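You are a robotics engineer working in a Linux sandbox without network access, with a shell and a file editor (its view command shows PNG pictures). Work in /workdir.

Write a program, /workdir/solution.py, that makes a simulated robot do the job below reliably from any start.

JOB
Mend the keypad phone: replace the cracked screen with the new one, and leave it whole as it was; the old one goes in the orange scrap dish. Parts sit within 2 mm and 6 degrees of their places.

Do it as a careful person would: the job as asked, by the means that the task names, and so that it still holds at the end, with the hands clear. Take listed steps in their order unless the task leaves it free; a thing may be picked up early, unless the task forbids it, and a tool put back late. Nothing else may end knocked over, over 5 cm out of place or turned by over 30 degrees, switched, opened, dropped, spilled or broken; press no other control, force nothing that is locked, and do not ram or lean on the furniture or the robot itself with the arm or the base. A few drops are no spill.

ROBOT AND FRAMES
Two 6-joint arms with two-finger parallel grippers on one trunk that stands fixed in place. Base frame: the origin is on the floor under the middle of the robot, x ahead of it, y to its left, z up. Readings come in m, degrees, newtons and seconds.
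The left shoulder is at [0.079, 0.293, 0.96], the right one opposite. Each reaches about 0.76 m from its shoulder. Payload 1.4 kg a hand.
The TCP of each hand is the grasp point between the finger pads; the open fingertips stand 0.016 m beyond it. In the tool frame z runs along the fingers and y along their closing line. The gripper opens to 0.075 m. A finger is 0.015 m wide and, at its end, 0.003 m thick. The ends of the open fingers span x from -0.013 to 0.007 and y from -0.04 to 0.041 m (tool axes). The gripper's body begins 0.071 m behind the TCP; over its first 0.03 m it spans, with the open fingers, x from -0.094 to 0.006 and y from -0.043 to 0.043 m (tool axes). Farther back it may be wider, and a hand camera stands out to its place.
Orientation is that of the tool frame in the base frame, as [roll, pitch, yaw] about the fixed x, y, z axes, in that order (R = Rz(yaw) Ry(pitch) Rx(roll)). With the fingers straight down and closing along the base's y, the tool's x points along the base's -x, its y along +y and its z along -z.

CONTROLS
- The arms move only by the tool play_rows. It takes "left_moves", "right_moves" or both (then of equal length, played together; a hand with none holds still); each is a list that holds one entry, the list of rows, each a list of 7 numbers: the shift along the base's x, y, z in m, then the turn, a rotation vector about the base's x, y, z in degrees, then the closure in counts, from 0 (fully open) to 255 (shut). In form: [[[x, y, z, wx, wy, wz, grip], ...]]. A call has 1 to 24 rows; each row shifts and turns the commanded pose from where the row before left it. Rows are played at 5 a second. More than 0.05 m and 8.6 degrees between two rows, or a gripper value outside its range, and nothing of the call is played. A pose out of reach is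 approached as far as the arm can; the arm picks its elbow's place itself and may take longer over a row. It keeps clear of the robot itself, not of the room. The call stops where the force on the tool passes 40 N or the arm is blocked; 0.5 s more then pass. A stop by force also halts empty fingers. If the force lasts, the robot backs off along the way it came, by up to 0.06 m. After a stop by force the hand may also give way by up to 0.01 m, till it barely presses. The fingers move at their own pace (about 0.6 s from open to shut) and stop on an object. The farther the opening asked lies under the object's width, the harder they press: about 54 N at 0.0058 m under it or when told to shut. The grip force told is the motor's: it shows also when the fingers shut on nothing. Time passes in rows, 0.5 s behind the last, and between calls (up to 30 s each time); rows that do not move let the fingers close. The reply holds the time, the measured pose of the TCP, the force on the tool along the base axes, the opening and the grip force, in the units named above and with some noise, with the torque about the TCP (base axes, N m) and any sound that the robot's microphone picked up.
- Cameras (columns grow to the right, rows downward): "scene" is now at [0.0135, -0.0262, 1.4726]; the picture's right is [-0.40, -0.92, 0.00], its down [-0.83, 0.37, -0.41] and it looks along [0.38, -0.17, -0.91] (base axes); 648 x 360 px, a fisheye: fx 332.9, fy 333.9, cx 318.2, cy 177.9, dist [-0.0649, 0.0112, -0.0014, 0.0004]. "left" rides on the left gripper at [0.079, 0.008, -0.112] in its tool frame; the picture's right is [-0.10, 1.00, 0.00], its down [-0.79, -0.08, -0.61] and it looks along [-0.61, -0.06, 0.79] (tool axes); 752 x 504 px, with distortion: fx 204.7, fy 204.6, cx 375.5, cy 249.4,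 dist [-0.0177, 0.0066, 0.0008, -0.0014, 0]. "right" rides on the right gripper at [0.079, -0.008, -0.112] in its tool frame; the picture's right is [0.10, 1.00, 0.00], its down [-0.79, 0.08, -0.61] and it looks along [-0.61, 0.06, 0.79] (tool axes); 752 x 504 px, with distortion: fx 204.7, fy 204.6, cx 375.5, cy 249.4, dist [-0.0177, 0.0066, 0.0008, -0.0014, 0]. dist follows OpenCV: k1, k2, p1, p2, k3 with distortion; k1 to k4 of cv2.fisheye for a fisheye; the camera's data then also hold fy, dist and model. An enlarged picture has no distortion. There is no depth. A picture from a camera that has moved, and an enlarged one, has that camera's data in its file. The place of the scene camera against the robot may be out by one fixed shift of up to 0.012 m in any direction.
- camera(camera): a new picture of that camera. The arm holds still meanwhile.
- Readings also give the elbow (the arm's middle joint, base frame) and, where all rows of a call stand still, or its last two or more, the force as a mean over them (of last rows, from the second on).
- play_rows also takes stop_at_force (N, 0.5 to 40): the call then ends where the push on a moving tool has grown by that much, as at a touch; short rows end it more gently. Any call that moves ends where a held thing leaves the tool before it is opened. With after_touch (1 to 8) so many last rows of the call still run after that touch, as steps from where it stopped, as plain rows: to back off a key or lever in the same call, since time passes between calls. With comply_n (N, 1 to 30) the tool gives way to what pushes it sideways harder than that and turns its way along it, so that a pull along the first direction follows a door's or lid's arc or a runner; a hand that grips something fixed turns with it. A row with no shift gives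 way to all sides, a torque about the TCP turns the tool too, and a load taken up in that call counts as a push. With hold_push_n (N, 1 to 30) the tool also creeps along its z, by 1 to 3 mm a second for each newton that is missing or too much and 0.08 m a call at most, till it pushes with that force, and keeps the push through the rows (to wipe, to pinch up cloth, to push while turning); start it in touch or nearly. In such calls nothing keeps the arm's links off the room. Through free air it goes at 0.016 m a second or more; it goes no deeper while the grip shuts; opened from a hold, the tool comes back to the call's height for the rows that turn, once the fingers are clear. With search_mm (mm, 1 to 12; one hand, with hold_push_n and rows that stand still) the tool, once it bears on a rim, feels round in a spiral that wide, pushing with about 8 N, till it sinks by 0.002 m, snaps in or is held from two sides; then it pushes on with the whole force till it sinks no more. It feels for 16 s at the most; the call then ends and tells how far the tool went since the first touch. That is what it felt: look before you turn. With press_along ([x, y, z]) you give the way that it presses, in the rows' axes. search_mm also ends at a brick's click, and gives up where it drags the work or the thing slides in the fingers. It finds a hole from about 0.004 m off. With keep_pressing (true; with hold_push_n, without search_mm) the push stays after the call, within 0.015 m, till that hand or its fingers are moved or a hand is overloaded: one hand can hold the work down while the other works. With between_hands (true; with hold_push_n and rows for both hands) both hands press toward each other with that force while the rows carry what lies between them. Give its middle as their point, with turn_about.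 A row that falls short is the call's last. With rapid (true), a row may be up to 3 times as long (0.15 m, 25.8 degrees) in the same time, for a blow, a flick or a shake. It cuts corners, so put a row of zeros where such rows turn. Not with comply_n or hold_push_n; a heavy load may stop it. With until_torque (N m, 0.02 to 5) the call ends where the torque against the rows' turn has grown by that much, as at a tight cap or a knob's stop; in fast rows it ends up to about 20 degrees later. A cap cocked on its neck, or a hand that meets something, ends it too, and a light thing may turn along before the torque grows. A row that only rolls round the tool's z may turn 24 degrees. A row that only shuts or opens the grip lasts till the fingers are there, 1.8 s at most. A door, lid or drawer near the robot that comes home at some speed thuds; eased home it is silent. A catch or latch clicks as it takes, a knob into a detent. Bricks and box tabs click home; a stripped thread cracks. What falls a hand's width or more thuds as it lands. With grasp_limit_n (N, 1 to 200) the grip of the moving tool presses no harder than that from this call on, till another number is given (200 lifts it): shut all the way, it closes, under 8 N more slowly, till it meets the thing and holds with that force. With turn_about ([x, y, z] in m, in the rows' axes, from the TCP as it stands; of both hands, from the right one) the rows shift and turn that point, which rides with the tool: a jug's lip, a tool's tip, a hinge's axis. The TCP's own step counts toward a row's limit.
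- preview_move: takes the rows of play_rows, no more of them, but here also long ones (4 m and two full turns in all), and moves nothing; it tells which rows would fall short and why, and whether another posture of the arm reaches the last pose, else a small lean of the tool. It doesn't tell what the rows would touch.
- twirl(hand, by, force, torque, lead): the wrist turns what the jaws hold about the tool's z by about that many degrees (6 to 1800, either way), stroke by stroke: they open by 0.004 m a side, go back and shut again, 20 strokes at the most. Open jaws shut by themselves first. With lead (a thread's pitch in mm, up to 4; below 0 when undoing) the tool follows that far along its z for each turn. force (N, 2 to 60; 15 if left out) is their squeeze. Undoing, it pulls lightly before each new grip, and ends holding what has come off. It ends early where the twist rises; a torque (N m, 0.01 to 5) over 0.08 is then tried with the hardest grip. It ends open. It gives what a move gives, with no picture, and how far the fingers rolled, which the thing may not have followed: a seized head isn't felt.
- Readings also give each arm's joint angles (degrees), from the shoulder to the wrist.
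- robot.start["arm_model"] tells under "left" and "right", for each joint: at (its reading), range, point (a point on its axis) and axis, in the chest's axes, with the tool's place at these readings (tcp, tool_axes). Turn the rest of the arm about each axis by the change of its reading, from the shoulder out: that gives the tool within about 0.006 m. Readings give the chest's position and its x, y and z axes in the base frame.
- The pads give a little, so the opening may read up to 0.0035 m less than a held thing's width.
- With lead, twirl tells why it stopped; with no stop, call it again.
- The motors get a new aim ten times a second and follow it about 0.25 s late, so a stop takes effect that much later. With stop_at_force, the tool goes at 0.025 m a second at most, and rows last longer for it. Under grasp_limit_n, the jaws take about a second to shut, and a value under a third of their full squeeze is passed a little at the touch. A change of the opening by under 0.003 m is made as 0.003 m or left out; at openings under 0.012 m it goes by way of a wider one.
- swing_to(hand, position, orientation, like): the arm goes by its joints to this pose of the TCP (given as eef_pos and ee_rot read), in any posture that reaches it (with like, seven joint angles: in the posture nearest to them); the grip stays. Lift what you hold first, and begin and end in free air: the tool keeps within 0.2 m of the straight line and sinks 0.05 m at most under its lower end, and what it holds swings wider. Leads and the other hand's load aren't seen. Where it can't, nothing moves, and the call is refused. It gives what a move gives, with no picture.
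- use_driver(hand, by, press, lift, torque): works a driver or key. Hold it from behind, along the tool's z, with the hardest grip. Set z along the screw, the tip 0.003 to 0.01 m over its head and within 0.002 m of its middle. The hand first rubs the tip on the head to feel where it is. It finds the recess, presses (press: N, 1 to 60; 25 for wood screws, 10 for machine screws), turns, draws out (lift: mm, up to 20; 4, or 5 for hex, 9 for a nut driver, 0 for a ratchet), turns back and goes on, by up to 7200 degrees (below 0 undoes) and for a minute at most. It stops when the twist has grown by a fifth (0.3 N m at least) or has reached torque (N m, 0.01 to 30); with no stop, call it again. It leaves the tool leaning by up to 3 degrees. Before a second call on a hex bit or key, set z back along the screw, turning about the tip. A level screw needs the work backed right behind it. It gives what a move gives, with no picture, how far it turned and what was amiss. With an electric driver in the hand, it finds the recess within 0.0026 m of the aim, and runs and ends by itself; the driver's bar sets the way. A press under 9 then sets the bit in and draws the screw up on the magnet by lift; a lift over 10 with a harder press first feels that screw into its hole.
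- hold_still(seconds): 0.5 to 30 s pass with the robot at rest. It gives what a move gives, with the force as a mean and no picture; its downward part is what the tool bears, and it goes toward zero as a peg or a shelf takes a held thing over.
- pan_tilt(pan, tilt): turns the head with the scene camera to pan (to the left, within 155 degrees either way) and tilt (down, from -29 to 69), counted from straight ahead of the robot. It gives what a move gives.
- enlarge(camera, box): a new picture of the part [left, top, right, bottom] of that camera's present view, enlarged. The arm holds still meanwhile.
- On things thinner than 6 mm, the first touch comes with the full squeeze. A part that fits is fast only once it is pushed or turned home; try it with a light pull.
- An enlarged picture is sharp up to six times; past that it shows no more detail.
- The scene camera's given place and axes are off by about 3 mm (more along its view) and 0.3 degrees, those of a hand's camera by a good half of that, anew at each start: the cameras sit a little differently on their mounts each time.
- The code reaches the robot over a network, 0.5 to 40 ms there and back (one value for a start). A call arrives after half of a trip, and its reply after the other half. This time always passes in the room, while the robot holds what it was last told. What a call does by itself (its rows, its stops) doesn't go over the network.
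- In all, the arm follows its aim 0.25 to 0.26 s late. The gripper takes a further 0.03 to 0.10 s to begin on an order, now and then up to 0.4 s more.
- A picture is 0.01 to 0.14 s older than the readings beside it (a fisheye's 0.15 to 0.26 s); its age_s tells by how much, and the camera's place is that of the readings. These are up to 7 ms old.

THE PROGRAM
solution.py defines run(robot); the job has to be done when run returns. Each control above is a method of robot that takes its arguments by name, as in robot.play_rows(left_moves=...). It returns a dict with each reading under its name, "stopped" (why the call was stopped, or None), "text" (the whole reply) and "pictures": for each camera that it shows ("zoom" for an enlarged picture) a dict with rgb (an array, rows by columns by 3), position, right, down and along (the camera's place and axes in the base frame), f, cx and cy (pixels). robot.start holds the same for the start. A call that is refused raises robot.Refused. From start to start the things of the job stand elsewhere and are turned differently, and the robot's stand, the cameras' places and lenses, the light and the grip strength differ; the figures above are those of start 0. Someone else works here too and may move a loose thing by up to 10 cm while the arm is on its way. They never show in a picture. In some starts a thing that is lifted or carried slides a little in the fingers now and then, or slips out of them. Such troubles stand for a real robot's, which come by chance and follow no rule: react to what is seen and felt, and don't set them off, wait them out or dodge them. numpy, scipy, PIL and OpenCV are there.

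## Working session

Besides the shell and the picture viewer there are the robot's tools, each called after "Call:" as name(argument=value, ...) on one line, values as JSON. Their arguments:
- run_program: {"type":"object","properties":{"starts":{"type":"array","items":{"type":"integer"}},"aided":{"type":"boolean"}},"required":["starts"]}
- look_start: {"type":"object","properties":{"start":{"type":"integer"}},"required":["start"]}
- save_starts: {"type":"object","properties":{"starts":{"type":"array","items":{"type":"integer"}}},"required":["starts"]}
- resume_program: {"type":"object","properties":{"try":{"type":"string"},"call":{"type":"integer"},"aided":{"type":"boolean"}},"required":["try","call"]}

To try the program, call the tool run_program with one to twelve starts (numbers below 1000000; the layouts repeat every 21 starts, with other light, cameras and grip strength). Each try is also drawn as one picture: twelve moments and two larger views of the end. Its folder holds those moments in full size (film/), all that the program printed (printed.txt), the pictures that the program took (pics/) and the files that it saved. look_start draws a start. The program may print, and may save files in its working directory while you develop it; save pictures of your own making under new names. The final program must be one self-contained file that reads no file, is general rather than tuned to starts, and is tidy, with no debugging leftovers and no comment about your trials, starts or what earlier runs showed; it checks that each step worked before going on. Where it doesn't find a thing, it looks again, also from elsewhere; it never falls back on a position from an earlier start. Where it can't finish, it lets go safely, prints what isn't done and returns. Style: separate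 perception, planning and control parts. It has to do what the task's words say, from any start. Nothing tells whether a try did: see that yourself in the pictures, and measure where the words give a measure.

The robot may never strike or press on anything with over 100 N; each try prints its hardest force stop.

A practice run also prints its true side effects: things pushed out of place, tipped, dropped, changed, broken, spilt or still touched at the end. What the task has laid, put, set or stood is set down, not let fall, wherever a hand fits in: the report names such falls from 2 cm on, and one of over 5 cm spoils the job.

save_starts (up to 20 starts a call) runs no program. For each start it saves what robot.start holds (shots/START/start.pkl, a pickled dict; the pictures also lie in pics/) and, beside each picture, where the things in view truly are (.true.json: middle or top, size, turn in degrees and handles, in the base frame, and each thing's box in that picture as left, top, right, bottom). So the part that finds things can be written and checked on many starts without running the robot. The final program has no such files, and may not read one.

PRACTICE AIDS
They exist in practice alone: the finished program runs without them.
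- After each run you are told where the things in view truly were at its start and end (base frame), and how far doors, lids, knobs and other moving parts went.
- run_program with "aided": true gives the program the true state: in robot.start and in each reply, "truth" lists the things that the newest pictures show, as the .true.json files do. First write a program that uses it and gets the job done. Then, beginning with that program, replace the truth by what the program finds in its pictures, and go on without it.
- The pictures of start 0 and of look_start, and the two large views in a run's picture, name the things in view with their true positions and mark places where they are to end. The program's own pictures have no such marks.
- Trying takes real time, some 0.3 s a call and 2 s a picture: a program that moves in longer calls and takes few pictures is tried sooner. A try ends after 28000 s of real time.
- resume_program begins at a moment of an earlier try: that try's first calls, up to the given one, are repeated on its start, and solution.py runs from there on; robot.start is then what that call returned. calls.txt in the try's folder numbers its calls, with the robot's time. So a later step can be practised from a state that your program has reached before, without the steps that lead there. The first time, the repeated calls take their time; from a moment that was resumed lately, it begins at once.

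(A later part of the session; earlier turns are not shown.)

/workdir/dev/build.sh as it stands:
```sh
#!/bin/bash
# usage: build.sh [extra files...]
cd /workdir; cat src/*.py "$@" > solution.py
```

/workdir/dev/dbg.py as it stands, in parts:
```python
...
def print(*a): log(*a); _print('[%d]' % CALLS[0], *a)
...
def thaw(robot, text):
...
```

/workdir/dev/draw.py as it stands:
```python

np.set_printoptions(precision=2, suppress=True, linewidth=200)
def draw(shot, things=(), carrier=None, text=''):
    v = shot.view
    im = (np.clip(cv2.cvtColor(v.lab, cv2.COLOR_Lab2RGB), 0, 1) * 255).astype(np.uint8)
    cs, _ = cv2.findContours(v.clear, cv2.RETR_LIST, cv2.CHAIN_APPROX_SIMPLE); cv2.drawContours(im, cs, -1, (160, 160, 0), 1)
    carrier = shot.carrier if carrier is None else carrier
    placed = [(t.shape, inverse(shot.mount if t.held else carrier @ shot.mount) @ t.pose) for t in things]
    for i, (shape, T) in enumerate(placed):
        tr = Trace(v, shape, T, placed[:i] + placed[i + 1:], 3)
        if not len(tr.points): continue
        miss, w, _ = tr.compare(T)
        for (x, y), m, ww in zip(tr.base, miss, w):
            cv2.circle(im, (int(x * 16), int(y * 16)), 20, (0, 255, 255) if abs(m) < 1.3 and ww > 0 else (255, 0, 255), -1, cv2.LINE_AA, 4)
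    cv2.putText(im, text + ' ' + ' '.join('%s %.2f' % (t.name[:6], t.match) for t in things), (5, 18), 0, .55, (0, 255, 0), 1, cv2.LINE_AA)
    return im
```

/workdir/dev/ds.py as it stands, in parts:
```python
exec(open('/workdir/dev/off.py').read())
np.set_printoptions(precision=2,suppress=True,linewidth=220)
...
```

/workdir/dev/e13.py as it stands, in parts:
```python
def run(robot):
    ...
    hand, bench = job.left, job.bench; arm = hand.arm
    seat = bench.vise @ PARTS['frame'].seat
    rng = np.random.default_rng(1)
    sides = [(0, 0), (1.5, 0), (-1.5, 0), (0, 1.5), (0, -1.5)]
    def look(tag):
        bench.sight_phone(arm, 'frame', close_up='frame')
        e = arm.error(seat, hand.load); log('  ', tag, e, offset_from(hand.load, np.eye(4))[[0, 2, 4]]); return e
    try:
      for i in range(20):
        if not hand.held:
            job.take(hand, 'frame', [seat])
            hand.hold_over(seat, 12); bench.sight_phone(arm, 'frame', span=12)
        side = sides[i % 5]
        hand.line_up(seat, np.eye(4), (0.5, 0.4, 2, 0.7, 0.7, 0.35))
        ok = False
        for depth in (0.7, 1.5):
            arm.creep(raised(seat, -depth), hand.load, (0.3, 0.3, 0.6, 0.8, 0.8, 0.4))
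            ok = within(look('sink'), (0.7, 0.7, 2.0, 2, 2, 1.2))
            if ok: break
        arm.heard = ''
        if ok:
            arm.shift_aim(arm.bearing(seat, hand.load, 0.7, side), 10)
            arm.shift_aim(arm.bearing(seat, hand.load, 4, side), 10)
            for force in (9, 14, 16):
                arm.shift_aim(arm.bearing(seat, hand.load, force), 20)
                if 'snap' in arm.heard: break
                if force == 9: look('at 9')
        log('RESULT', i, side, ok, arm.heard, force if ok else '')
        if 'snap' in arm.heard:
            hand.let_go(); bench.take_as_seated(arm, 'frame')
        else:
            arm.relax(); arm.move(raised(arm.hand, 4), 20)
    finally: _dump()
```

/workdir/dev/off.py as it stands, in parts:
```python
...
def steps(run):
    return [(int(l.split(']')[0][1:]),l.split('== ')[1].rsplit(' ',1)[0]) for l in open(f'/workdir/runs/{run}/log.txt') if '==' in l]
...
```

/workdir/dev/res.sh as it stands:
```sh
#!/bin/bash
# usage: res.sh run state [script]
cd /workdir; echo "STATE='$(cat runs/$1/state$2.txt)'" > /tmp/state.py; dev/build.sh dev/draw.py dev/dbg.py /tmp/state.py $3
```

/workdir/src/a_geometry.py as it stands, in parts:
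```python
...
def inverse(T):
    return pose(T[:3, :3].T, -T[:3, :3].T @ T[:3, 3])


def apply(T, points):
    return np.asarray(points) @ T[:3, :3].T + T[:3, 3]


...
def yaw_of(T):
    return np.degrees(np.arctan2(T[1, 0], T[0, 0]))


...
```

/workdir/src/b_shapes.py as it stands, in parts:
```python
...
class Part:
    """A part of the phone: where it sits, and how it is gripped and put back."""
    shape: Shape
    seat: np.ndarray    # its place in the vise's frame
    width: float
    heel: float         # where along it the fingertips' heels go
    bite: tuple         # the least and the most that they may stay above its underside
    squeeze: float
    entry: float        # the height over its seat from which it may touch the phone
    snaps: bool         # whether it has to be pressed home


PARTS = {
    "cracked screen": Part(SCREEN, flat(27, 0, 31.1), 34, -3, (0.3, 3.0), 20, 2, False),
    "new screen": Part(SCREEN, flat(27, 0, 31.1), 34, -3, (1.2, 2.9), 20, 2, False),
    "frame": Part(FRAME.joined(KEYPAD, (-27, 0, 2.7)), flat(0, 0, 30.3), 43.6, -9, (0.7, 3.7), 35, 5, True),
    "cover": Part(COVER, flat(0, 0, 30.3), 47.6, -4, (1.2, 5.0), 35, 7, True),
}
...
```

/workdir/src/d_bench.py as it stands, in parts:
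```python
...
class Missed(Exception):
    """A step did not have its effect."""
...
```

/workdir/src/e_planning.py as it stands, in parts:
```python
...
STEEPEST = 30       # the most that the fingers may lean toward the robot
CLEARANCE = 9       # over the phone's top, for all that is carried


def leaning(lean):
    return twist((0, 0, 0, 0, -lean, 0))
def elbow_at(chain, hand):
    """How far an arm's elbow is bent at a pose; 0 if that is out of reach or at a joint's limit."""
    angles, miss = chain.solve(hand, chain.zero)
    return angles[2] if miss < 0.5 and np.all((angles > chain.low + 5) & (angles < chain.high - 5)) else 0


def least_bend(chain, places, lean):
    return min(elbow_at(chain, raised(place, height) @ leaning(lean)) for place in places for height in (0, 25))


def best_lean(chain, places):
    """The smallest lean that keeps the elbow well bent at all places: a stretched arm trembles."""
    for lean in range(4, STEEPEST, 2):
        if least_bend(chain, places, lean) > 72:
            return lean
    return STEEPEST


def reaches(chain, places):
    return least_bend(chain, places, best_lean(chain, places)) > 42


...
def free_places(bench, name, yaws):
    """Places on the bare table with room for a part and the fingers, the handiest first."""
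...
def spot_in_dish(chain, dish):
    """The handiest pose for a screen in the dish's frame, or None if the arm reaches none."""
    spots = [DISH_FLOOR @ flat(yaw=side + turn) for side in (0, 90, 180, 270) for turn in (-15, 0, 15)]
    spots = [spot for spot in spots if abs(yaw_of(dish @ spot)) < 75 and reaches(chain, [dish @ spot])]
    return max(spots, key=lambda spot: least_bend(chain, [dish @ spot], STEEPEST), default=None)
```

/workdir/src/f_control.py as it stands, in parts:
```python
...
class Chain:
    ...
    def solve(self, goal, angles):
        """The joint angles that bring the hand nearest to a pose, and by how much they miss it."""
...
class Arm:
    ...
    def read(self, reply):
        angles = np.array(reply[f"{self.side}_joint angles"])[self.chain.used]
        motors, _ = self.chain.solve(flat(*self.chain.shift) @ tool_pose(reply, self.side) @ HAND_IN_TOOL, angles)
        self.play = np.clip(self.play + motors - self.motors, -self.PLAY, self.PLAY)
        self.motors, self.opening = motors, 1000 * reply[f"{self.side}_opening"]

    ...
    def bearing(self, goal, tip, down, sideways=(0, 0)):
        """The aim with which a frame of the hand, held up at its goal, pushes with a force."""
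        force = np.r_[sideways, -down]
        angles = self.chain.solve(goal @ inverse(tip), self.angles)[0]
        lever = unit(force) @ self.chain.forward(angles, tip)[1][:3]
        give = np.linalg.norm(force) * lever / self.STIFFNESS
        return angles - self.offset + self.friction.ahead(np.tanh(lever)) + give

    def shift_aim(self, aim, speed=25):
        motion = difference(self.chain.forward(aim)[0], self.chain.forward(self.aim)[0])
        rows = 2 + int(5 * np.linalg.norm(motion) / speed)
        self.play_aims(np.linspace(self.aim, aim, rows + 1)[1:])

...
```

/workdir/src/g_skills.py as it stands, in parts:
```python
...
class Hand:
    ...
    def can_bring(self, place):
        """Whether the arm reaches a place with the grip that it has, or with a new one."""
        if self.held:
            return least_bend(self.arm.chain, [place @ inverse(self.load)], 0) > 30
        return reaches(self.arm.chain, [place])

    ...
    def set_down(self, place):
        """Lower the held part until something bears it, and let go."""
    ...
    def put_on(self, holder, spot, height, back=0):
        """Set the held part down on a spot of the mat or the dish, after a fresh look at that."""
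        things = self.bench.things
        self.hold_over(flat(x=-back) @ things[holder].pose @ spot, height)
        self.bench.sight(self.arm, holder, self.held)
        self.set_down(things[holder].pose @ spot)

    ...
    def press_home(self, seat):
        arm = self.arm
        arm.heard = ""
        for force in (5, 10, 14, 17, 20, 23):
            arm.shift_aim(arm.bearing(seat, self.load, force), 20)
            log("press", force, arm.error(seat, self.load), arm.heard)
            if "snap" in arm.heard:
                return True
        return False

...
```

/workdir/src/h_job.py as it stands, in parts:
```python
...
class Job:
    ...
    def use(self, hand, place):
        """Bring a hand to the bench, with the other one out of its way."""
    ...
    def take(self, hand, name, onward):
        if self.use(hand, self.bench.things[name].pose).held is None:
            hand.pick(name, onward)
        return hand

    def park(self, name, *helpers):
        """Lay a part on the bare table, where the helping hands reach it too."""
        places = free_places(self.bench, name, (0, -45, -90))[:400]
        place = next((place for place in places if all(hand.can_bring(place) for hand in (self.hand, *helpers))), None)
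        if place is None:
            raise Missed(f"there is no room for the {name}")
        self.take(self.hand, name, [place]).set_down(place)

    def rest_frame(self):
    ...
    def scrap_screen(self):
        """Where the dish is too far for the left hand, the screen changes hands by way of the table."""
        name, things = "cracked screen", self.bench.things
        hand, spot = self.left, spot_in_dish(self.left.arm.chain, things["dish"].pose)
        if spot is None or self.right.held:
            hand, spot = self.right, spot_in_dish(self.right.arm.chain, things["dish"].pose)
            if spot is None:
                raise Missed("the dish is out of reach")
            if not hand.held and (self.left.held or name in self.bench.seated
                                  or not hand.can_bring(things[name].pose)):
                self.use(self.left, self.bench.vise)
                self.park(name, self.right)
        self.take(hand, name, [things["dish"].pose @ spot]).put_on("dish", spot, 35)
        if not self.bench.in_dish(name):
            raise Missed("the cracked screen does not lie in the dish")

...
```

```bash
cd /workdir; grep -vE "seen" runs/051_start16/log.txt | cut -c1-150
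```

```text
[167] grip frame 42.8 2.87 3.58 0.89
[179]    sink [-0.46  0.08  1.44 -0.04  0.13 -0.05] [ -8.59   2.88 -27.58]
[183]    at 9 [ 0.19  0.28  1.31 -0.07 -0.2  -0.12] [ -8.64   2.88 -27.55]
[184] gripped press 
[190] seated frame 0.84 [ 0.31 -0.    1.31 -0.1  -0.09 -0.13]
[194] tip 3 [-0.56  0.25 -1.43  0.08  0.24  0.04] 
[195] tip 7 [-0.56  0.33 -2.12  0.01  0.04 -0.03] 
[196]    free at 7 0.94 [ 0.47 -0.07  1.26 -0.15 -0.32 -0.11] [-0.15 -0.34 -0.06 -0.1  -0.13 -0.02]
[197] tip 11 [-0.63  0.77 -1.44  0.19 -0.02  0.13] 
[198] tip 14 [-1.05  0.49 -2.55  0.23  0.24 -0.11] 
[199] tip 17 [-1.02  0.47 -3.05  0.13  0.07 -0.11] 
[200] tip 20 [-1.19  0.55 -3.77  0.19  0.18 -0.09] 
[201]    free at 20 0.94 [ 0.45 -0.07  1.27 -0.15 -0.4  -0.1 ] [-0.12 -0.34 -0.29  0.07 -0.31 -0.11]
[202] tip 24 [-2.15  1.23 -3.41  0.38  0.01 -0.15] 
[203] tip 28 [-4.03  2.26 -8.64  0.82  0.63 -0.16] 
[203] RESULT 0 (0, 1.5)  28
[207] seated frame 0.96 [ 0.38 -0.07  1.36 -0.19 -0.25 -0.  ]
[216] grip frame 42.8 0.52 1.88 0.87
[226] grip frame 42.8 1.04 1.46 0.94
[234]    sink [ 0.07 -0.17  1.48  0.09  0.43  0.29] [ -9.84   1.13 -27.29]
[238]    at 9 [ 0.19 -0.02  1.36 -0.07 -0.06  0.07] [ -9.82   1.11 -27.5 ]
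[239] gripped press 
[245] seated frame 0.85 [ 0.14 -0.01  1.26 -0.16 -0.11  0.14]
[250] tip 3 [-0.43 -0.2  -1.59 -0.04 -0.09 -0.1 ] 
[251] tip 7 [-0.61 -0.54 -2.32 -0.07  0.21 -0.18] 
[252]    free at 7 0.95 [ 0.26 -0.06  1.2  -0.1  -0.22  0.19] [ 0.08 -1.23 -0.11 -0.14 -0.02 -0.09]
[253] tip 11 [ 0.29 -0.65 -1.   -0.08 -0.27 -0.  ] 
[254] tip 14 [-0.47 -0.19 -3.18 -0.04 -0.21 -0.05] snap
[254] RESULT 1 (1.5, 0) snap 14
[258] seated frame 0.95 [ 0.05 -0.03  0.02 -0.16 -0.13 -0.07]
[267] grip frame 42.8 2.43 2.87 0.89
[278]    sink [ 0.16 -0.11  1.44  0.07  0.18  0.07] [ -8.69   2.54 -27.68]
[282]    at 9 [ 0.15 -0.17  1.35 -0.06 -0.2   0.13] [ -8.63   2.47 -27.76]
[283] gripped press 
[289] seated frame 0.87 [ 0.33 -0.1   1.29 -0.15 -0.16  0.24]
[293] tip 3 [-0.26  0.53 -1.38  0.27 -0.04 -0.09] 
[294] tip 7 [-0.61  0.41 -2.09  0.18 -0.05 -0.18] 
[295]    free at 7 0.96 [ 0.39 -0.11  1.28 -0.17 -0.21  0.29] [ 0.44  0.31 -0.01  0.04 -0.18 -0.09]
[296] tip 11 [ 0.12  0.43 -1.43  0.19  0.14 -0.02] 
[297] tip 14 [-0.02  0.77 -2.12  0.14 -0.12 -0.13] 
[298] tip 17 [ 0.1   1.24 -2.91  0.42 -0.01 -0.07] 
[299] tip 20 [-0.05  1.58 -3.48  0.52 -0.21 -0.03] 
[300]    free at 20 0.97 [ 0.47 -0.13  1.26 -0.2  -0.2   0.19] [ 0.52  0.27 -0.17  0.46 -0.68 -0.08]
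[301] tip 24 [-0.74  1.04 -3.9   0.77 -0.16 -0.1 ] 
[302] tip 28 [-2.96  2.38 -9.04  1.03  0.25 -0.13] 
[302] RESULT 2 (0, 0)  28
[306] seated frame 0.96 [ 0.4  -0.08  1.31 -0.23 -0.22  0.23]
[315] grip frame 42.8 3.18 4.1 0.91
[325]    sink [ 0.2  -0.15  1.5   0.43  0.27  0.05] [ -6.89   3.36 -28.19]
[329]    at 9 [ 0.36  0.16  1.26 -0.08 -0.28 -0.13] [ -6.96   3.39 -28.  ]
[330] gripped press 
[336] seated frame 0.89 [ 0.29  0.1   1.29 -0.1  -0.15 -0.19]
[341] tip 3 [-0.33 -0.34 -1.39 -0.16  0.02 -0.29] 
[342] tip 7 [-0.38 -0.32 -2.51 -0.15  0.07 -0.23] 
[343]    free at 7 0.97 [ 0.45  0.02  1.26 -0.11 -0.26 -0.2 ] [ 0.36 -0.81  0.   -0.26 -0.2  -0.21]
[344] tip 11 [ 0.04 -0.16 -0.99 -0.    0.01 -0.15] 
[345] tip 14 [-0.21  0.04 -1.88 -0.11 -0.19 -0.15] 
[346] tip 17 [ 0.    0.35 -2.57  0.07 -0.18 -0.3 ] 
[347] tip 20 [ 0.1   0.8  -3.06  0.27 -0.07 -0.21] 
[348]    free at 20 0.97 [ 0.5   0.01  1.22 -0.11 -0.28 -0.22] [ 0.38 -0.82 -0.15  0.15 -0.39 -0.28]
[349] tip 24 [-1.83  0.8  -3.05  0.39 -0.37 -0.25] 
[350] tip 28 [-3.99  1.25 -8.89  0.91  0.35 -0.33] 
[350] RESULT 3 (0, 1.5)  28
[354] seated frame 0.97 [ 0.37  0.    1.33 -0.15 -0.28 -0.22]
[366] grip frame 42.8 2.47 4.97 0.97
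[385]    sink [ 0.02 -0.21  1.53 -0.17 -0.11 -0.08] [ -7.82   2.44 -27.43]
[389]    at 9 [ 0.07  0.14  1.42  0.17 -0.   -0.1 ] [ -7.84   2.41 -27.33]
[390] gripped press 
[396] seated frame 0.96 [ 0.13  0.1   1.44  0.26 -0.1  -0.28]
[400] tip 3 [-0.44 -0.73 -1.5   0.33 -0.07 -0.27] 
[401] tip 7 [-0.75 -1.01 -2.22  0.25  0.02 -0.32] 
[402]    free at 7 0.97 [ 0.32  0.01  1.33  0.16 -0.12 -0.26] [ 0.78  0.4   0.11  0.13 -0.09 -0.01]
[403] tip 11 [ 0.64  0.48 -1.31  0.16 -0.06 -0.01] 
[404] tip 14 [ 0.36  0.91 -1.81  0.3   0.07  0.01] 
[405] tip 17 [ 0.59  1.68 -2.77  0.41 -0.23  0.04] 
[406] tip 20 [ 0.44  1.9  -3.36  0.41 -0.32 -0.05] 
[407]    free at 20 0.96 [ 0.38 -0.03  1.36  0.17 -0.12 -0.24] [ 0.85  0.35 -0.02  0.38 -0.8  -0.18]
[408] tip 24 [-1.12  1.64 -2.87  0.9   0.03 -0.17] 
[409] tip 28 [-2.87  2.75 -8.89  1.06  0.23 -0.26] 
[409] RESULT 4 (1.5, 1)  28
[413] seated frame 0.96 [ 0.24  0.04  1.46  0.32 -0.15 -0.2 ]
[423] grip frame 42.8 1.49 2.53 0.97
[433]    sink [-0.09 -0.24  1.57 -0.35  0.28 -0.08] [ -8.25   1.49 -27.78]
[437]    at 9 [-0.01 -0.22  1.46  0.14 -0.14  0.  ] [ -8.18   1.44 -27.78]
[438] gripped press 
[444] seated frame 0.87 [ 0.08 -0.07  1.45  0.25 -0.07 -0.27]
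[449] tip 3 [-0.28 -0.33 -0.92  0.12 -0.   -0.18] 
[450] tip 7 [-0.6  -0.12 -2.53  0.2   0.11 -0.19] 
[451]    free at 7 0.96 [ 0.25 -0.2   1.34  0.17 -0.16 -0.24] [ 0.23 -0.4  -0.02  0.03 -0.09 -0.09]
[452] tip 11 [-0.05  0.18 -1.14  0.24  0.06 -0.04] 
[453] tip 14 [-0.16  0.1  -1.71 -0.01 -0.3  -0.05] 
[454] tip 17 [-0.46  0.33 -2.44  0.16 -0.04 -0.05] 
[455] tip 20 [-0.61  0.73 -3.43  0.31  0.07 -0.03] 
[456]    free at 20 0.97 [ 0.28 -0.22  1.37  0.15 -0.22 -0.19] [ 0.28 -0.42 -0.21  0.18 -0.46 -0.07]
[457] tip 24 [-1.54  0.94 -3.03  0.53 -0.14 -0.05] 
[458] tip 28 [-3.73  2.11 -8.67  0.87  0.38 -0.08] 
[458] RESULT 5 (0, 0)  28
[462] seated frame 0.96 [ 2.48 -0.16  1.68  0.37 -0.35 -0.09]
```

```bash
cd /workdir; sed -e 's/sides = .*/sides = [(-3, 0), (-3, -1.5), (-2, -1), (-3, 1.5), (-4.5, 0)]/' -e 's/hand.load, force), 20)/hand.load, force, side), 20)/' -e 's/range(20)/range(15)/' dev/e13.py > dev/e15.py; dev/res.sh 042_start16 154 dev/e15.py
```

```text
(no output)
```

Call:
resume_program(try="042_start16", call=154)

```text
start 16: the program ran to its end; ended at 985 s after 554 calls; force stops 0; side effects: none; picture: runs/052_start16/film.png
truly, at the start (base frame, m): new screen middle [0.544, 0.16, 0.766], turned -95.0 degrees; keypad middle [0.488, 0.05, 0.786], turned -90.0 degrees; front cover middle [0.515, 0.05, 0.784], turned -90.0 degrees; cracked screen middle [0.542, 0.05, 0.783], turned -90.0 degrees; orange scrap dish top [0.46, -0.089, 0.754], turned -55.0 degrees; scrap dish middle [0.46, -0.089, 0.76], turned -55.0 degrees; screen rest middle [0.489, 0.199, 0.757], turned -95.0 degrees; kitchen scale tare button middle [0.634, 0.115, 0.769], slid to -0.0 (shut 0.0, open 0.002); kitchen scale middle [0.72, 0.17, 0.759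], turned -90.0 degrees
truly, at the end (base frame, m): new screen middle [0.542, 0.05, 0.783], turned -90.0 degrees; keypad middle [0.488, 0.05, 0.786], turned -90.0 degrees; screen frame middle [0.515, 0.05, 0.783], turned -90.0 degrees; front cover middle [0.389, 0.062, 0.754], turned -180.0 degrees; cracked screen middle [0.46, -0.091, 0.756], turned -131.0 degrees; orange scrap dish top [0.46, -0.089, 0.754], turned -55.0 degrees; kitchen scale tare button middle [0.634, 0.115, 0.769], slid to -0.0 (shut 0.0, open 0.002); scrap dish middle [0.46, -0.089, 0.76], turned -55.0 degrees; screen rest middle [0.489, 0.199, 0.757], turned -95.0 degrees; kitchen scale middle [0.72, 0.17, 0.759], turned -90.0 degrees; glue cap middle [0.804, -0.125, 0.763], turned -122.0 degrees; precision screwdriver middle [0.741, -0.267, 0.758], turned -57.0 degrees; glue tube middle [0.853, -0.148, 0.763], turned -123.0 degrees; scrap parts tub middle [0.91, 0.075, 0.77], turned -90.0 degrees; silicone work mat middle [0.778, -0.252, 0.751], turned -90.0 degrees; good parts tub middle [0.91, 0.2, 0.77], turned -90.0 degrees
truly, parts that move: kitchen scale tare button slides from 0 (shut) to 2 (open) mm: -0 at the start, -0 to -0 on the way, -0 at the end
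```

```bash
cd /workdir; grep -E "sink|at 9|RESULT|seated" runs/052_start16/log.txt | cut -c1-130
```

```text
[189]    sink [-0.16 -0.32  1.62 -0.11  0.47 -0.08] [ -7.29   1.96 -27.61]
[193]    at 9 [-0.51 -0.38  1.23  0.08 -0.42 -0.06] [ -7.32   1.93 -27.56]
[194] RESULT 0 (-3, 0) True snap 14
[199] seated frame 0.88 [-0.19 -0.05  0.4   0.21 -0.22 -0.05]
[236]    sink [ 0.1  -0.16  1.56  0.23  0.6  -0.05] [ -8.61   3.31 -27.56]
[240]    at 9 [-0.41 -0.45  1.17  0.79 -0.48  0.  ] [ -8.6    3.25 -27.46]
[241] RESULT 1 (-3, -1.5) True snap 14
[246] seated frame 0.91 [-0.18 -0.06  0.32  0.16 -0.16  0.01]
[269]    sink [-0.01 -0.31  1.56  0.28  0.58 -0.02] [ -8.16   3.28 -27.68]
[273]    at 9 [-0.13 -0.45  1.24  0.33 -0.47  0.  ] [ -8.13   3.25 -27.59]
[274] RESULT 2 (-2, -1) True snap 14
[279] seated frame 0.87 [-0.16 -0.04  0.31  0.17 -0.16  0.02]
[318]    sink [ 0.08 -0.07  1.51  0.02  0.4  -0.05] [ -8.94   1.59 -28.22]
[322]    at 9 [-0.07  0.18  1.21 -0.04 -0.31 -0.12] [ -8.99   1.58 -28.32]
[323] RESULT 3 (-3, 1.5) True snap 14
[328] seated frame 0.89 [-0.17 -0.04  0.44  0.09 -0.29 -0.15]
[352]    sink [ 0.05 -0.14  1.59  0.38  0.44  0.02] [ -8.38   3.32 -27.88]
[356]    at 9 [-0.63 -0.38  1.17  0.4  -0.79 -0.05] [ -8.36   3.27 -27.77]
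[357] RESULT 4 (-4.5, 0) True snap 14
[362] seated frame 0.87 [-0.19 -0.03  0.26  0.21 -0.06 -0.05]
[392]    sink [-0.02 -0.06  1.58  0.31  0.39  0.11] [ -8.44   2.94 -27.72]
[396]    at 9 [-0.21 -0.28  1.31  0.29 -0.58 -0.18] [ -8.43   2.87 -27.65]
[397] RESULT 5 (-3, 0) True snap 14
[402] seated frame 0.86 [-0.2  -0.05  0.33  0.2  -0.14 -0.18]
[423]    sink [-0.05 -0.2   1.63  0.36  0.44 -0.24] [ -7.35   2.89 -27.12]
[427]    at 9 [-0.45 -0.43  1.27  0.43 -0.67  0.02] [ -7.33   2.83 -27.08]
[428] RESULT 6 (-3, -1.5) True snap 14
[433] seated frame 0.92 [-0.25 -0.05  0.34  0.28 -0.08  0.04]
[453]    sink [ 0.05 -0.11  1.51  0.01  0.24 -0.01] [ -8.77   1.72 -27.5 ]
[457]    at 9 [-0.12 -0.31  1.38  0.41 -0.01 -0.11] [ -8.71   1.66 -27.86]
[458] RESULT 7 (-2, -1) True snap 14
[463] seated frame 0.85 [-0.16 -0.04  0.46  0.22 -0.29 -0.09]
[486]    sink [ 0.03  0.    1.52 -0.11  0.19  0.03] [ -9.42   1.45 -27.95]
[490]    at 9 [-0.22  0.31  1.3  -0.05 -0.14 -0.24] [ -9.44   1.44 -28.16]
[492] RESULT 8 (-3, 1.5) True snap 16
[497] seated frame 0.88 [ 0.01 -0.04  0.65  0.23 -0.7  -0.3 ]
[517]    sink [-0.06  0.09  1.54  0.25  0.31 -0.16] [ -6.7    3.61 -27.69]
[521]    at 9 [-0.73 -0.38  1.26  0.49 -0.8  -0.06] [ -6.64   3.54 -27.69]
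[522] RESULT 9 (-4.5, 0) True snap 14
[527] seated frame 0.87 [-0.21 -0.06  0.37  0.22 -0.17 -0.08]
[562]    sink [-0.07 -0.19  1.61  0.17  0.57  0.01] [ -9.15   1.52 -27.23]
[566]    at 9 [-0.21 -0.36  1.28  0.4  -0.8  -0.07] [ -9.16   1.48 -27.18]
[567] RESULT 10 (-3, 0) True snap 14
[572] seated frame 0.85 [-0.19 -0.06  0.33  0.25 -0.14 -0.07]
[592]    sink [-0.35 -0.32  1.67  0.03  0.59 -0.1 ] [ -9.03   1.57 -27.55]
[596]    at 9 [-0.61 -0.47  1.3   0.21 -0.63  0.04] [ -9.01   1.51 -27.52]
[597] RESULT 11 (-3, -1.5) True snap 14
[602] seated frame 0.85 [-0.3  -0.05  0.28  0.21  0.05  0.04]
[634]    sink [ 0.01 -0.14  1.66  0.11  0.71 -0.08] [ -8.71   2.17 -27.94]
[638]    at 9 [-0.04 -0.36  1.3   0.36 -0.5  -0.07] [ -8.7    2.11 -27.87]
[639] RESULT 12 (-2, -1) True snap 14
[644] seated frame 0.87 [-0.16 -0.06  0.3   0.18 -0.15 -0.08]
[666]    sink [ 0.09 -0.12  1.57  0.26  0.62  0.  ] [ -8.75   3.13 -27.47]
[670]    at 9 [ 0.05 -0.03  1.22  0.04 -0.42 -0.1 ] [ -8.77   3.12 -27.35]
[671] RESULT 13 (-3, 1.5) True snap 14
[676] seated frame 0.87 [-0.1  -0.05  0.27  0.13 -0.2  -0.13]
[698]    sink [ 0.1  -0.28  1.43 -0.01  0.2  -0.01] [ -8.97   2.28 -27.64]
[702]    at 9 [-0.51 -0.41  1.21  0.31 -0.61 -0.05] [ -8.97   2.28 -27.61]
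[703] RESULT 14 (-4.5, 0) True snap 14
[708] seated frame 0.88 [-0.13 -0.05  0.29  0.17 -0.19 -0.02]
```

```bash
cd /workdir; python3 - <<'EOF'
import re
def sub(f, a, b):
    s = open(f).read(); assert s.count(a) == 1, (f, a, s.count(a)); open(f, 'w').write(s.replace(a, b))
sub('src/b_shapes.py', '''    snaps: bool         # whether it has to be pressed home
''', '''    snaps: bool         # whether it has to be pressed home
    draw: tuple = (0, 0)    # the force that holds it against its guides meanwhile
''')
sub('src/b_shapes.py', '(0.7, 3.7), 35, 5, True),', '(0.7, 3.7), 35, 5, True, (-3.5, -1)),')
sub('src/g_skills.py', '''        for force in (5, 10, 14, 17, 20, 23):
            arm.shift_aim(arm.bearing(seat, self.load, force), 20)''', '''        for force in (0.7, 4, 10, 14, 17, 20, 22):
            arm.shift_aim(arm.bearing(seat, self.load, force, PARTS[self.held].draw), 15)''')
sub('src/e_planning.py', '''CLEARANCE = 9       # over the phone's top, for all that is carried
''', '''CLEARANCE = 9       # over the phone's top, for all that is carried
HAND_CAMERA = (-74, 0, 128)
STAND_FRONT = 215   # a hand's camera that comes nearer than this may meet the robot's stand
''')
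sub('src/e_planning.py', '''    angles, miss = chain.solve(hand, chain.zero)
''', '''    if apply(hand, HAND_CAMERA)[0] < STAND_FRONT:
        return 0
    angles, miss = chain.solve(hand, chain.zero)
''')
sub('src/e_planning.py', '''    for lean in range(4, STEEPEST, 2):
        if least_bend(chain, places, lean) > 72:
            return lean
    return STEEPEST
''', '''    bends = {}
    for lean in range(4, STEEPEST + 1, 2):
        bends[lean] = least_bend(chain, places, lean)
        if bends[lean] > 72:
            break
    return max(bends, key=bends.get)
''')
EOF
grep -n "can_bring\|reaches(" src/*.py
```

```text
src/e_planning.py:37:def reaches(chain, places):
src/e_planning.py:79:    spots = [spot for spot in spots if abs(yaw_of(dish @ spot)) < 75 and reaches(chain, [dish @ spot])]
src/g_skills.py:20:    def can_bring(self, place):
src/g_skills.py:24:        return reaches(self.arm.chain, [place])
src/h_job.py:46:        place = next((place for place in places if all(hand.can_bring(place) for hand in (self.hand, *helpers))), None)
src/h_job.py:53:        if self.left.can_bring(place):
src/h_job.py:67:                                  or not hand.can_bring(things[name].pose)):
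```

```bash
cd /workdir; python3 - <<'EOF'
def sub(f, a, b):
    s = open(f).read(); assert s.count(a) == 1, (f, a, s.count(a)); open(f, 'w').write(s.replace(a, b))
sub('src/e_planning.py', '''    return least_bend(chain, places, best_lean(chain, places)) > 42
''', '''    """Whether an arm reaches all the places with the lean that the farthest of them needs."""
    return least_bend(chain, places, max(best_lean(chain, [place]) for place in places)) > 42
''')
sub('src/g_skills.py', '''    def can_bring(self, place):
        """Whether the arm reaches a place with the grip that it has, or with a new one."""
        if self.held:
            return least_bend(self.arm.chain, [place @ inverse(self.load)], 0) > 30
        return reaches(self.arm.chain, [place])
''', '''    def can_bring(self, name, place):
        """Whether the arm can take a part to a place with the grip that it has, or with a new one."""
        if self.held:
            return least_bend(self.arm.chain, [place @ inverse(self.load)], 0) > 30
        return reaches(self.arm.chain, [self.bench.things[name].pose, place])
''')
sub('src/h_job.py', '''    def park(self, name, *helpers):
        """Lay a part on the bare table, where the helping hands reach it too."""
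        places = free_places(self.bench, name, (0, -45, -90))[:400]
        place = next((place for place in places if all(hand.can_bring(place) for hand in (self.hand, *helpers))), None)
        if place is None:
            raise Missed(f"there is no room for the {name}")
        self.take(self.hand, name, [place]).set_down(place)
''', '''    def park(self, name, suits=lambda place: True):
        """Lay a part on the bare table."""
        for place in free_places(self.bench, name, (0, -45, -90))[:600]:
            if self.hand.can_bring(name, place) and suits(place):
                return self.take(self.hand, name, [place]).set_down(place)
        raise Missed(f"there is no room for the {name}")
''')
sub('src/h_job.py', 'self.left.can_bring(place)', 'self.left.can_bring("frame", place)')
sub('src/h_job.py', '''        name, things = "cracked screen", self.bench.things
        hand, spot = self.left, spot_in_dish(self.left.arm.chain, things["dish"].pose)
        if spot is None or self.right.held:
            hand, spot = self.right, spot_in_dish(self.right.arm.chain, things["dish"].pose)
            if spot is None:
                raise Missed("the dish is out of reach")
            if not hand.held and (self.left.held or name in self.bench.seated
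                                  or not hand.can_bring(things[name].pose)):
                self.use(self.left, self.bench.vise)
                self.park(name, self.right)
        self.take(hand, name, [things["dish"].pose @ spot]).put_on("dish", spot, 35)
''', '''        name, dish = "cracked screen", self.bench.things["dish"].pose
        hand, spot = self.left, spot_in_dish(self.left.arm.chain, dish)
        if spot is None or self.right.held:
            hand, spot = self.right, spot_in_dish(self.right.arm.chain, dish)
            if spot is None:
                raise Missed("the dish is out of reach")
            if self.left.held or name in self.bench.seated or not hand.can_bring(name, dish @ spot):
                self.use(self.left, self.bench.vise)
                self.park(name, lambda place: reaches(hand.arm.chain, [place, dish @ spot]))
        self.take(hand, name, [dish @ spot]).put_on("dish", spot, 35)
''')
EOF
cat dev/off.py; ls shots | tr '\n' ' '; ls shots/3
```

```text
import pickle,glob,time,sys,json
for f in sorted(glob.glob('/workdir/src/*.py')): exec(compile(open(f).read(),f,'exec'))
exec(open('/workdir/dev/draw.py').read())
from PIL import Image
log=lambda *a:None
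def shots(run):
    M=pickle.load(open(f'/workdir/runs/{run}/meta.pkl','rb')); fs=sorted(glob.glob(f'/workdir/runs/{run}/pics/*zoom.png'),key=lambda f:int(f.split('/')[-1].split('_')[0]))
    for m,f in zip(M,fs[len(fs)-len(M):]): m['file']=f; m['run']=run
    return M
def mk(m):
    v=View(dict(rgb=np.array(Image.open(m['file']).convert('RGB')),f=m['f'],cx=m['centre'][0],cy=m['centre'][1]))
    v.clear=np.unpackbits(m['clear'])[:v.clear.size].reshape(v.clear.shape)
    return Shot(v,np.eye(4))
def steps(run):
    return [(int(l.split(']')[0][1:]),l.split('== ')[1].rsplit(' ',1)[0]) for l in open(f'/workdir/runs/{run}/log.txt') if '==' in l]
def montage(ims,cols,out='/tmp/m.png',W=2000):
    h=max(i.shape[0] for i in ims); w=max(i.shape[1] for i in ims); rows=-(-len(ims)//cols)
    M=np.zeros((h*rows,w*cols,3),np.uint8)
    for k,i in enumerate(ims): M[k//cols*h:k//cols*h+i.shape[0],k%cols*w:k%cols*w+i.shape[1]]=i
    if M.shape[1]>W: M=cv2.resize(M,None,fx=W/M.shape[1],fy=W/M.shape[1],interpolation=cv2.INTER_AREA)
    cv2.imwrite(out,M[:,:,::-1])
0 1 10 11 12 13 14 15 16 17 18 19 2 3 4 5 6 7 8 9 pics
start.pkl
```

```bash
cd /workdir; python3 - <<'EOF'
def sub(f, a, b):
    s = open(f).read(); assert s.count(a) == 1, (f, a, s.count(a)); open(f, 'w').write(s.replace(a, b))
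sub('src/h_job.py', '''            if self.left.held or name in self.bench.seated or not hand.can_bring(name, dish @ spot):
''', '''            handed_over = not self.left.held and name not in self.bench.seated and hand.can_bring(name, dish @ spot)
            if not (hand.held or handed_over):
''')
EOF
cat > dev/t26.py <<'EOF'
exec(open('/workdir/dev/off.py').read())
import os; os.chdir('/tmp')
exec(open('/workdir/dev/dbg.py').read()); print=_print
latest={}
for d in sorted(glob.glob('/workdir/runs/0[34]*_start*')):
    st=sorted(glob.glob(d+'/state0*.txt'))
    if len(st)>=4 and int(d.split('/')[-1][:3])<=42: latest[int(d.split('start')[-1])]=st[1]
for k in sorted(latest):
    try: job=thaw(None,open(latest[k]).read())
    except Exception as e: print(k,latest[k],e); continue
    b=job.bench; L,R=job.left.arm.chain,job.right.arm.chain
    out=[k,b.vise[:2,3].round()]
    scr=b.things['cracked screen'].pose; lean=best_lean(L,[scr]); out+=['lean',lean,round(least_bend(L,[scr],lean))]
    ns=b.things['new screen'].pose; lean=best_lean(L,[ns,scr]); out+=['new',lean,round(least_bend(L,[ns],lean))]
    def fake(hand,name,onward):
        class H:
            def set_down(s,p): b.things[name]=replace(b.things[name],pose=p); out.extend([name,p[:2,3].round(),round(yaw_of(p))])
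            def put_on(s,*a): out.extend([name,hand.arm.side,a[0]]); raise StopIteration
        return H()
    job.take=fake; job.use=lambda *a:None
    t=time.process_time()
    for step in job.steps[-6:-3]:
        try: step[1]()
        except StopIteration: pass
        except Missed as e: out.append(str(e))
        out.append('%.1fs'%(time.process_time()-t)); t=time.process_time()
    print(*out)
EOF
python3 dev/t26.py
```

```text
0 [510.  98.] lean 30 75 new 30 92 cover [415. -23.] -90 0.3s frame left mat 0.1s cracked screen left dish 1.0s
1 [417.  92.] lean 8 75 new 8 93 cover [453. -88.] 0 0.4s frame left mat 0.0s cracked screen left dish 0.0s
2 [421.   1.] lean 18 73 new 18 99 cover [421. -95.] 0 0.3s frame left mat 0.0s cracked screen left dish 1.4s
3 [466. 154.] lean 14 73 new 14 80 cover [358.  34.] -90 0.2s frame left mat 0.0s cracked screen left dish 0.1s
4 [529. 145.] lean 24 73 new 24 82 cover [444.  26.] -90 0.3s frame left mat 0.0s cracked screen left dish 1.2s
5 [524.  48.] lean 30 71 new 30 84 cover [404.  84.] -90 1.5s frame left mat 0.1s cracked screen left dish 1.3s
6 [511. 149.] lean 24 76 new 24 94 cover [541.  53.] 0 0.4s frame left mat 0.0s cracked screen left dish 1.3s
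7 [567. 149.] lean 30 68 new 30 83 cover [603.  53.] 0 0.6s frame left mat 0.1s cracked screen left dish 0.1s
8 [420. 101.] lean 4 76 new 4 91 cover [456. -19.] -90 0.3s frame left mat 0.0s cracked screen left dish 0.3s
9 [522.  45.] lean 30 65 new 30 80 cover [438. -51.] 0 0.4s frame left mat 0.1s cracked screen [396.  51.] 0 cracked screen right dish 2.6s
10 [457.  -1.] lean 30 70 new 30 96 cover [367. -97.] 0 0.3s frame left mat 0.1s cracked screen [ 415. -169.] -45 cracked screen right dish 8.5s
11 [520.  47.] lean 30 66 new 30 87 cover [513. -49.] 0 0.5s frame left mat 0.1s cracked screen [394.  48.] 0 cracked screen right dish 1.7s
12 [414. 108.] lean 4 73 new 4 93 cover [450. -12.] -90 0.3s frame left mat 0.0s cracked screen left dish 0.3s
13 [514.  98.] lean 26 75 new 26 91 cover [406. -16.] -90 0.3s frame left mat 0.0s cracked screen left dish 0.9s
14 [464.  49.] lean 22 75 new 22 90 cover [513. -58.] -45 13.2s frame left mat 0.0s cracked screen left dish 0.4s
15 [468.   6.] lean 30 71 new 30 97 cover [384. -90.] 0 0.3s frame left mat 0.1s cracked screen [480. -78.] 0 cracked screen right dish 9.6s
16 [520.  53.] lean 30 69 new 30 89 cover [394.  65.] -90 0.7s frame left mat 0.1s cracked screen left dish 1.3s
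17 [469.   2.] lean 30 69 new 30 97 cover [463. -94.] 0 0.8s frame left mat 0.1s cracked screen [367. -82.] 0 cracked screen right dish 1.9s
18 [508.  95.] lean 28 74 new 28 88 cover [430.  -1.] 0 0.3s frame left mat 0.1s cracked screen [388. 126.] 0 cracked screen right dish 2.7s
19 [409. -46.] lean 30 72 new 30 102 cover [ 355. -142.] 0 0.4s frame left mat 0.0s cracked screen [ 451. -130.] -45 cracked screen right dish 9.4s
20 [412.  -4.] lean 20 74 new 20 96 cover [329. -95.] -45 0.2s frame left mat 0.0s cracked screen [461. -94.] 0 cracked screen right dish 2.5s
```

```bash
cd /workdir; dev/build.sh dev/draw.py dev/dbg.py; python3 -c "import ast;ast.parse(open('solution.py').read())"
```

```text
(no output)
```

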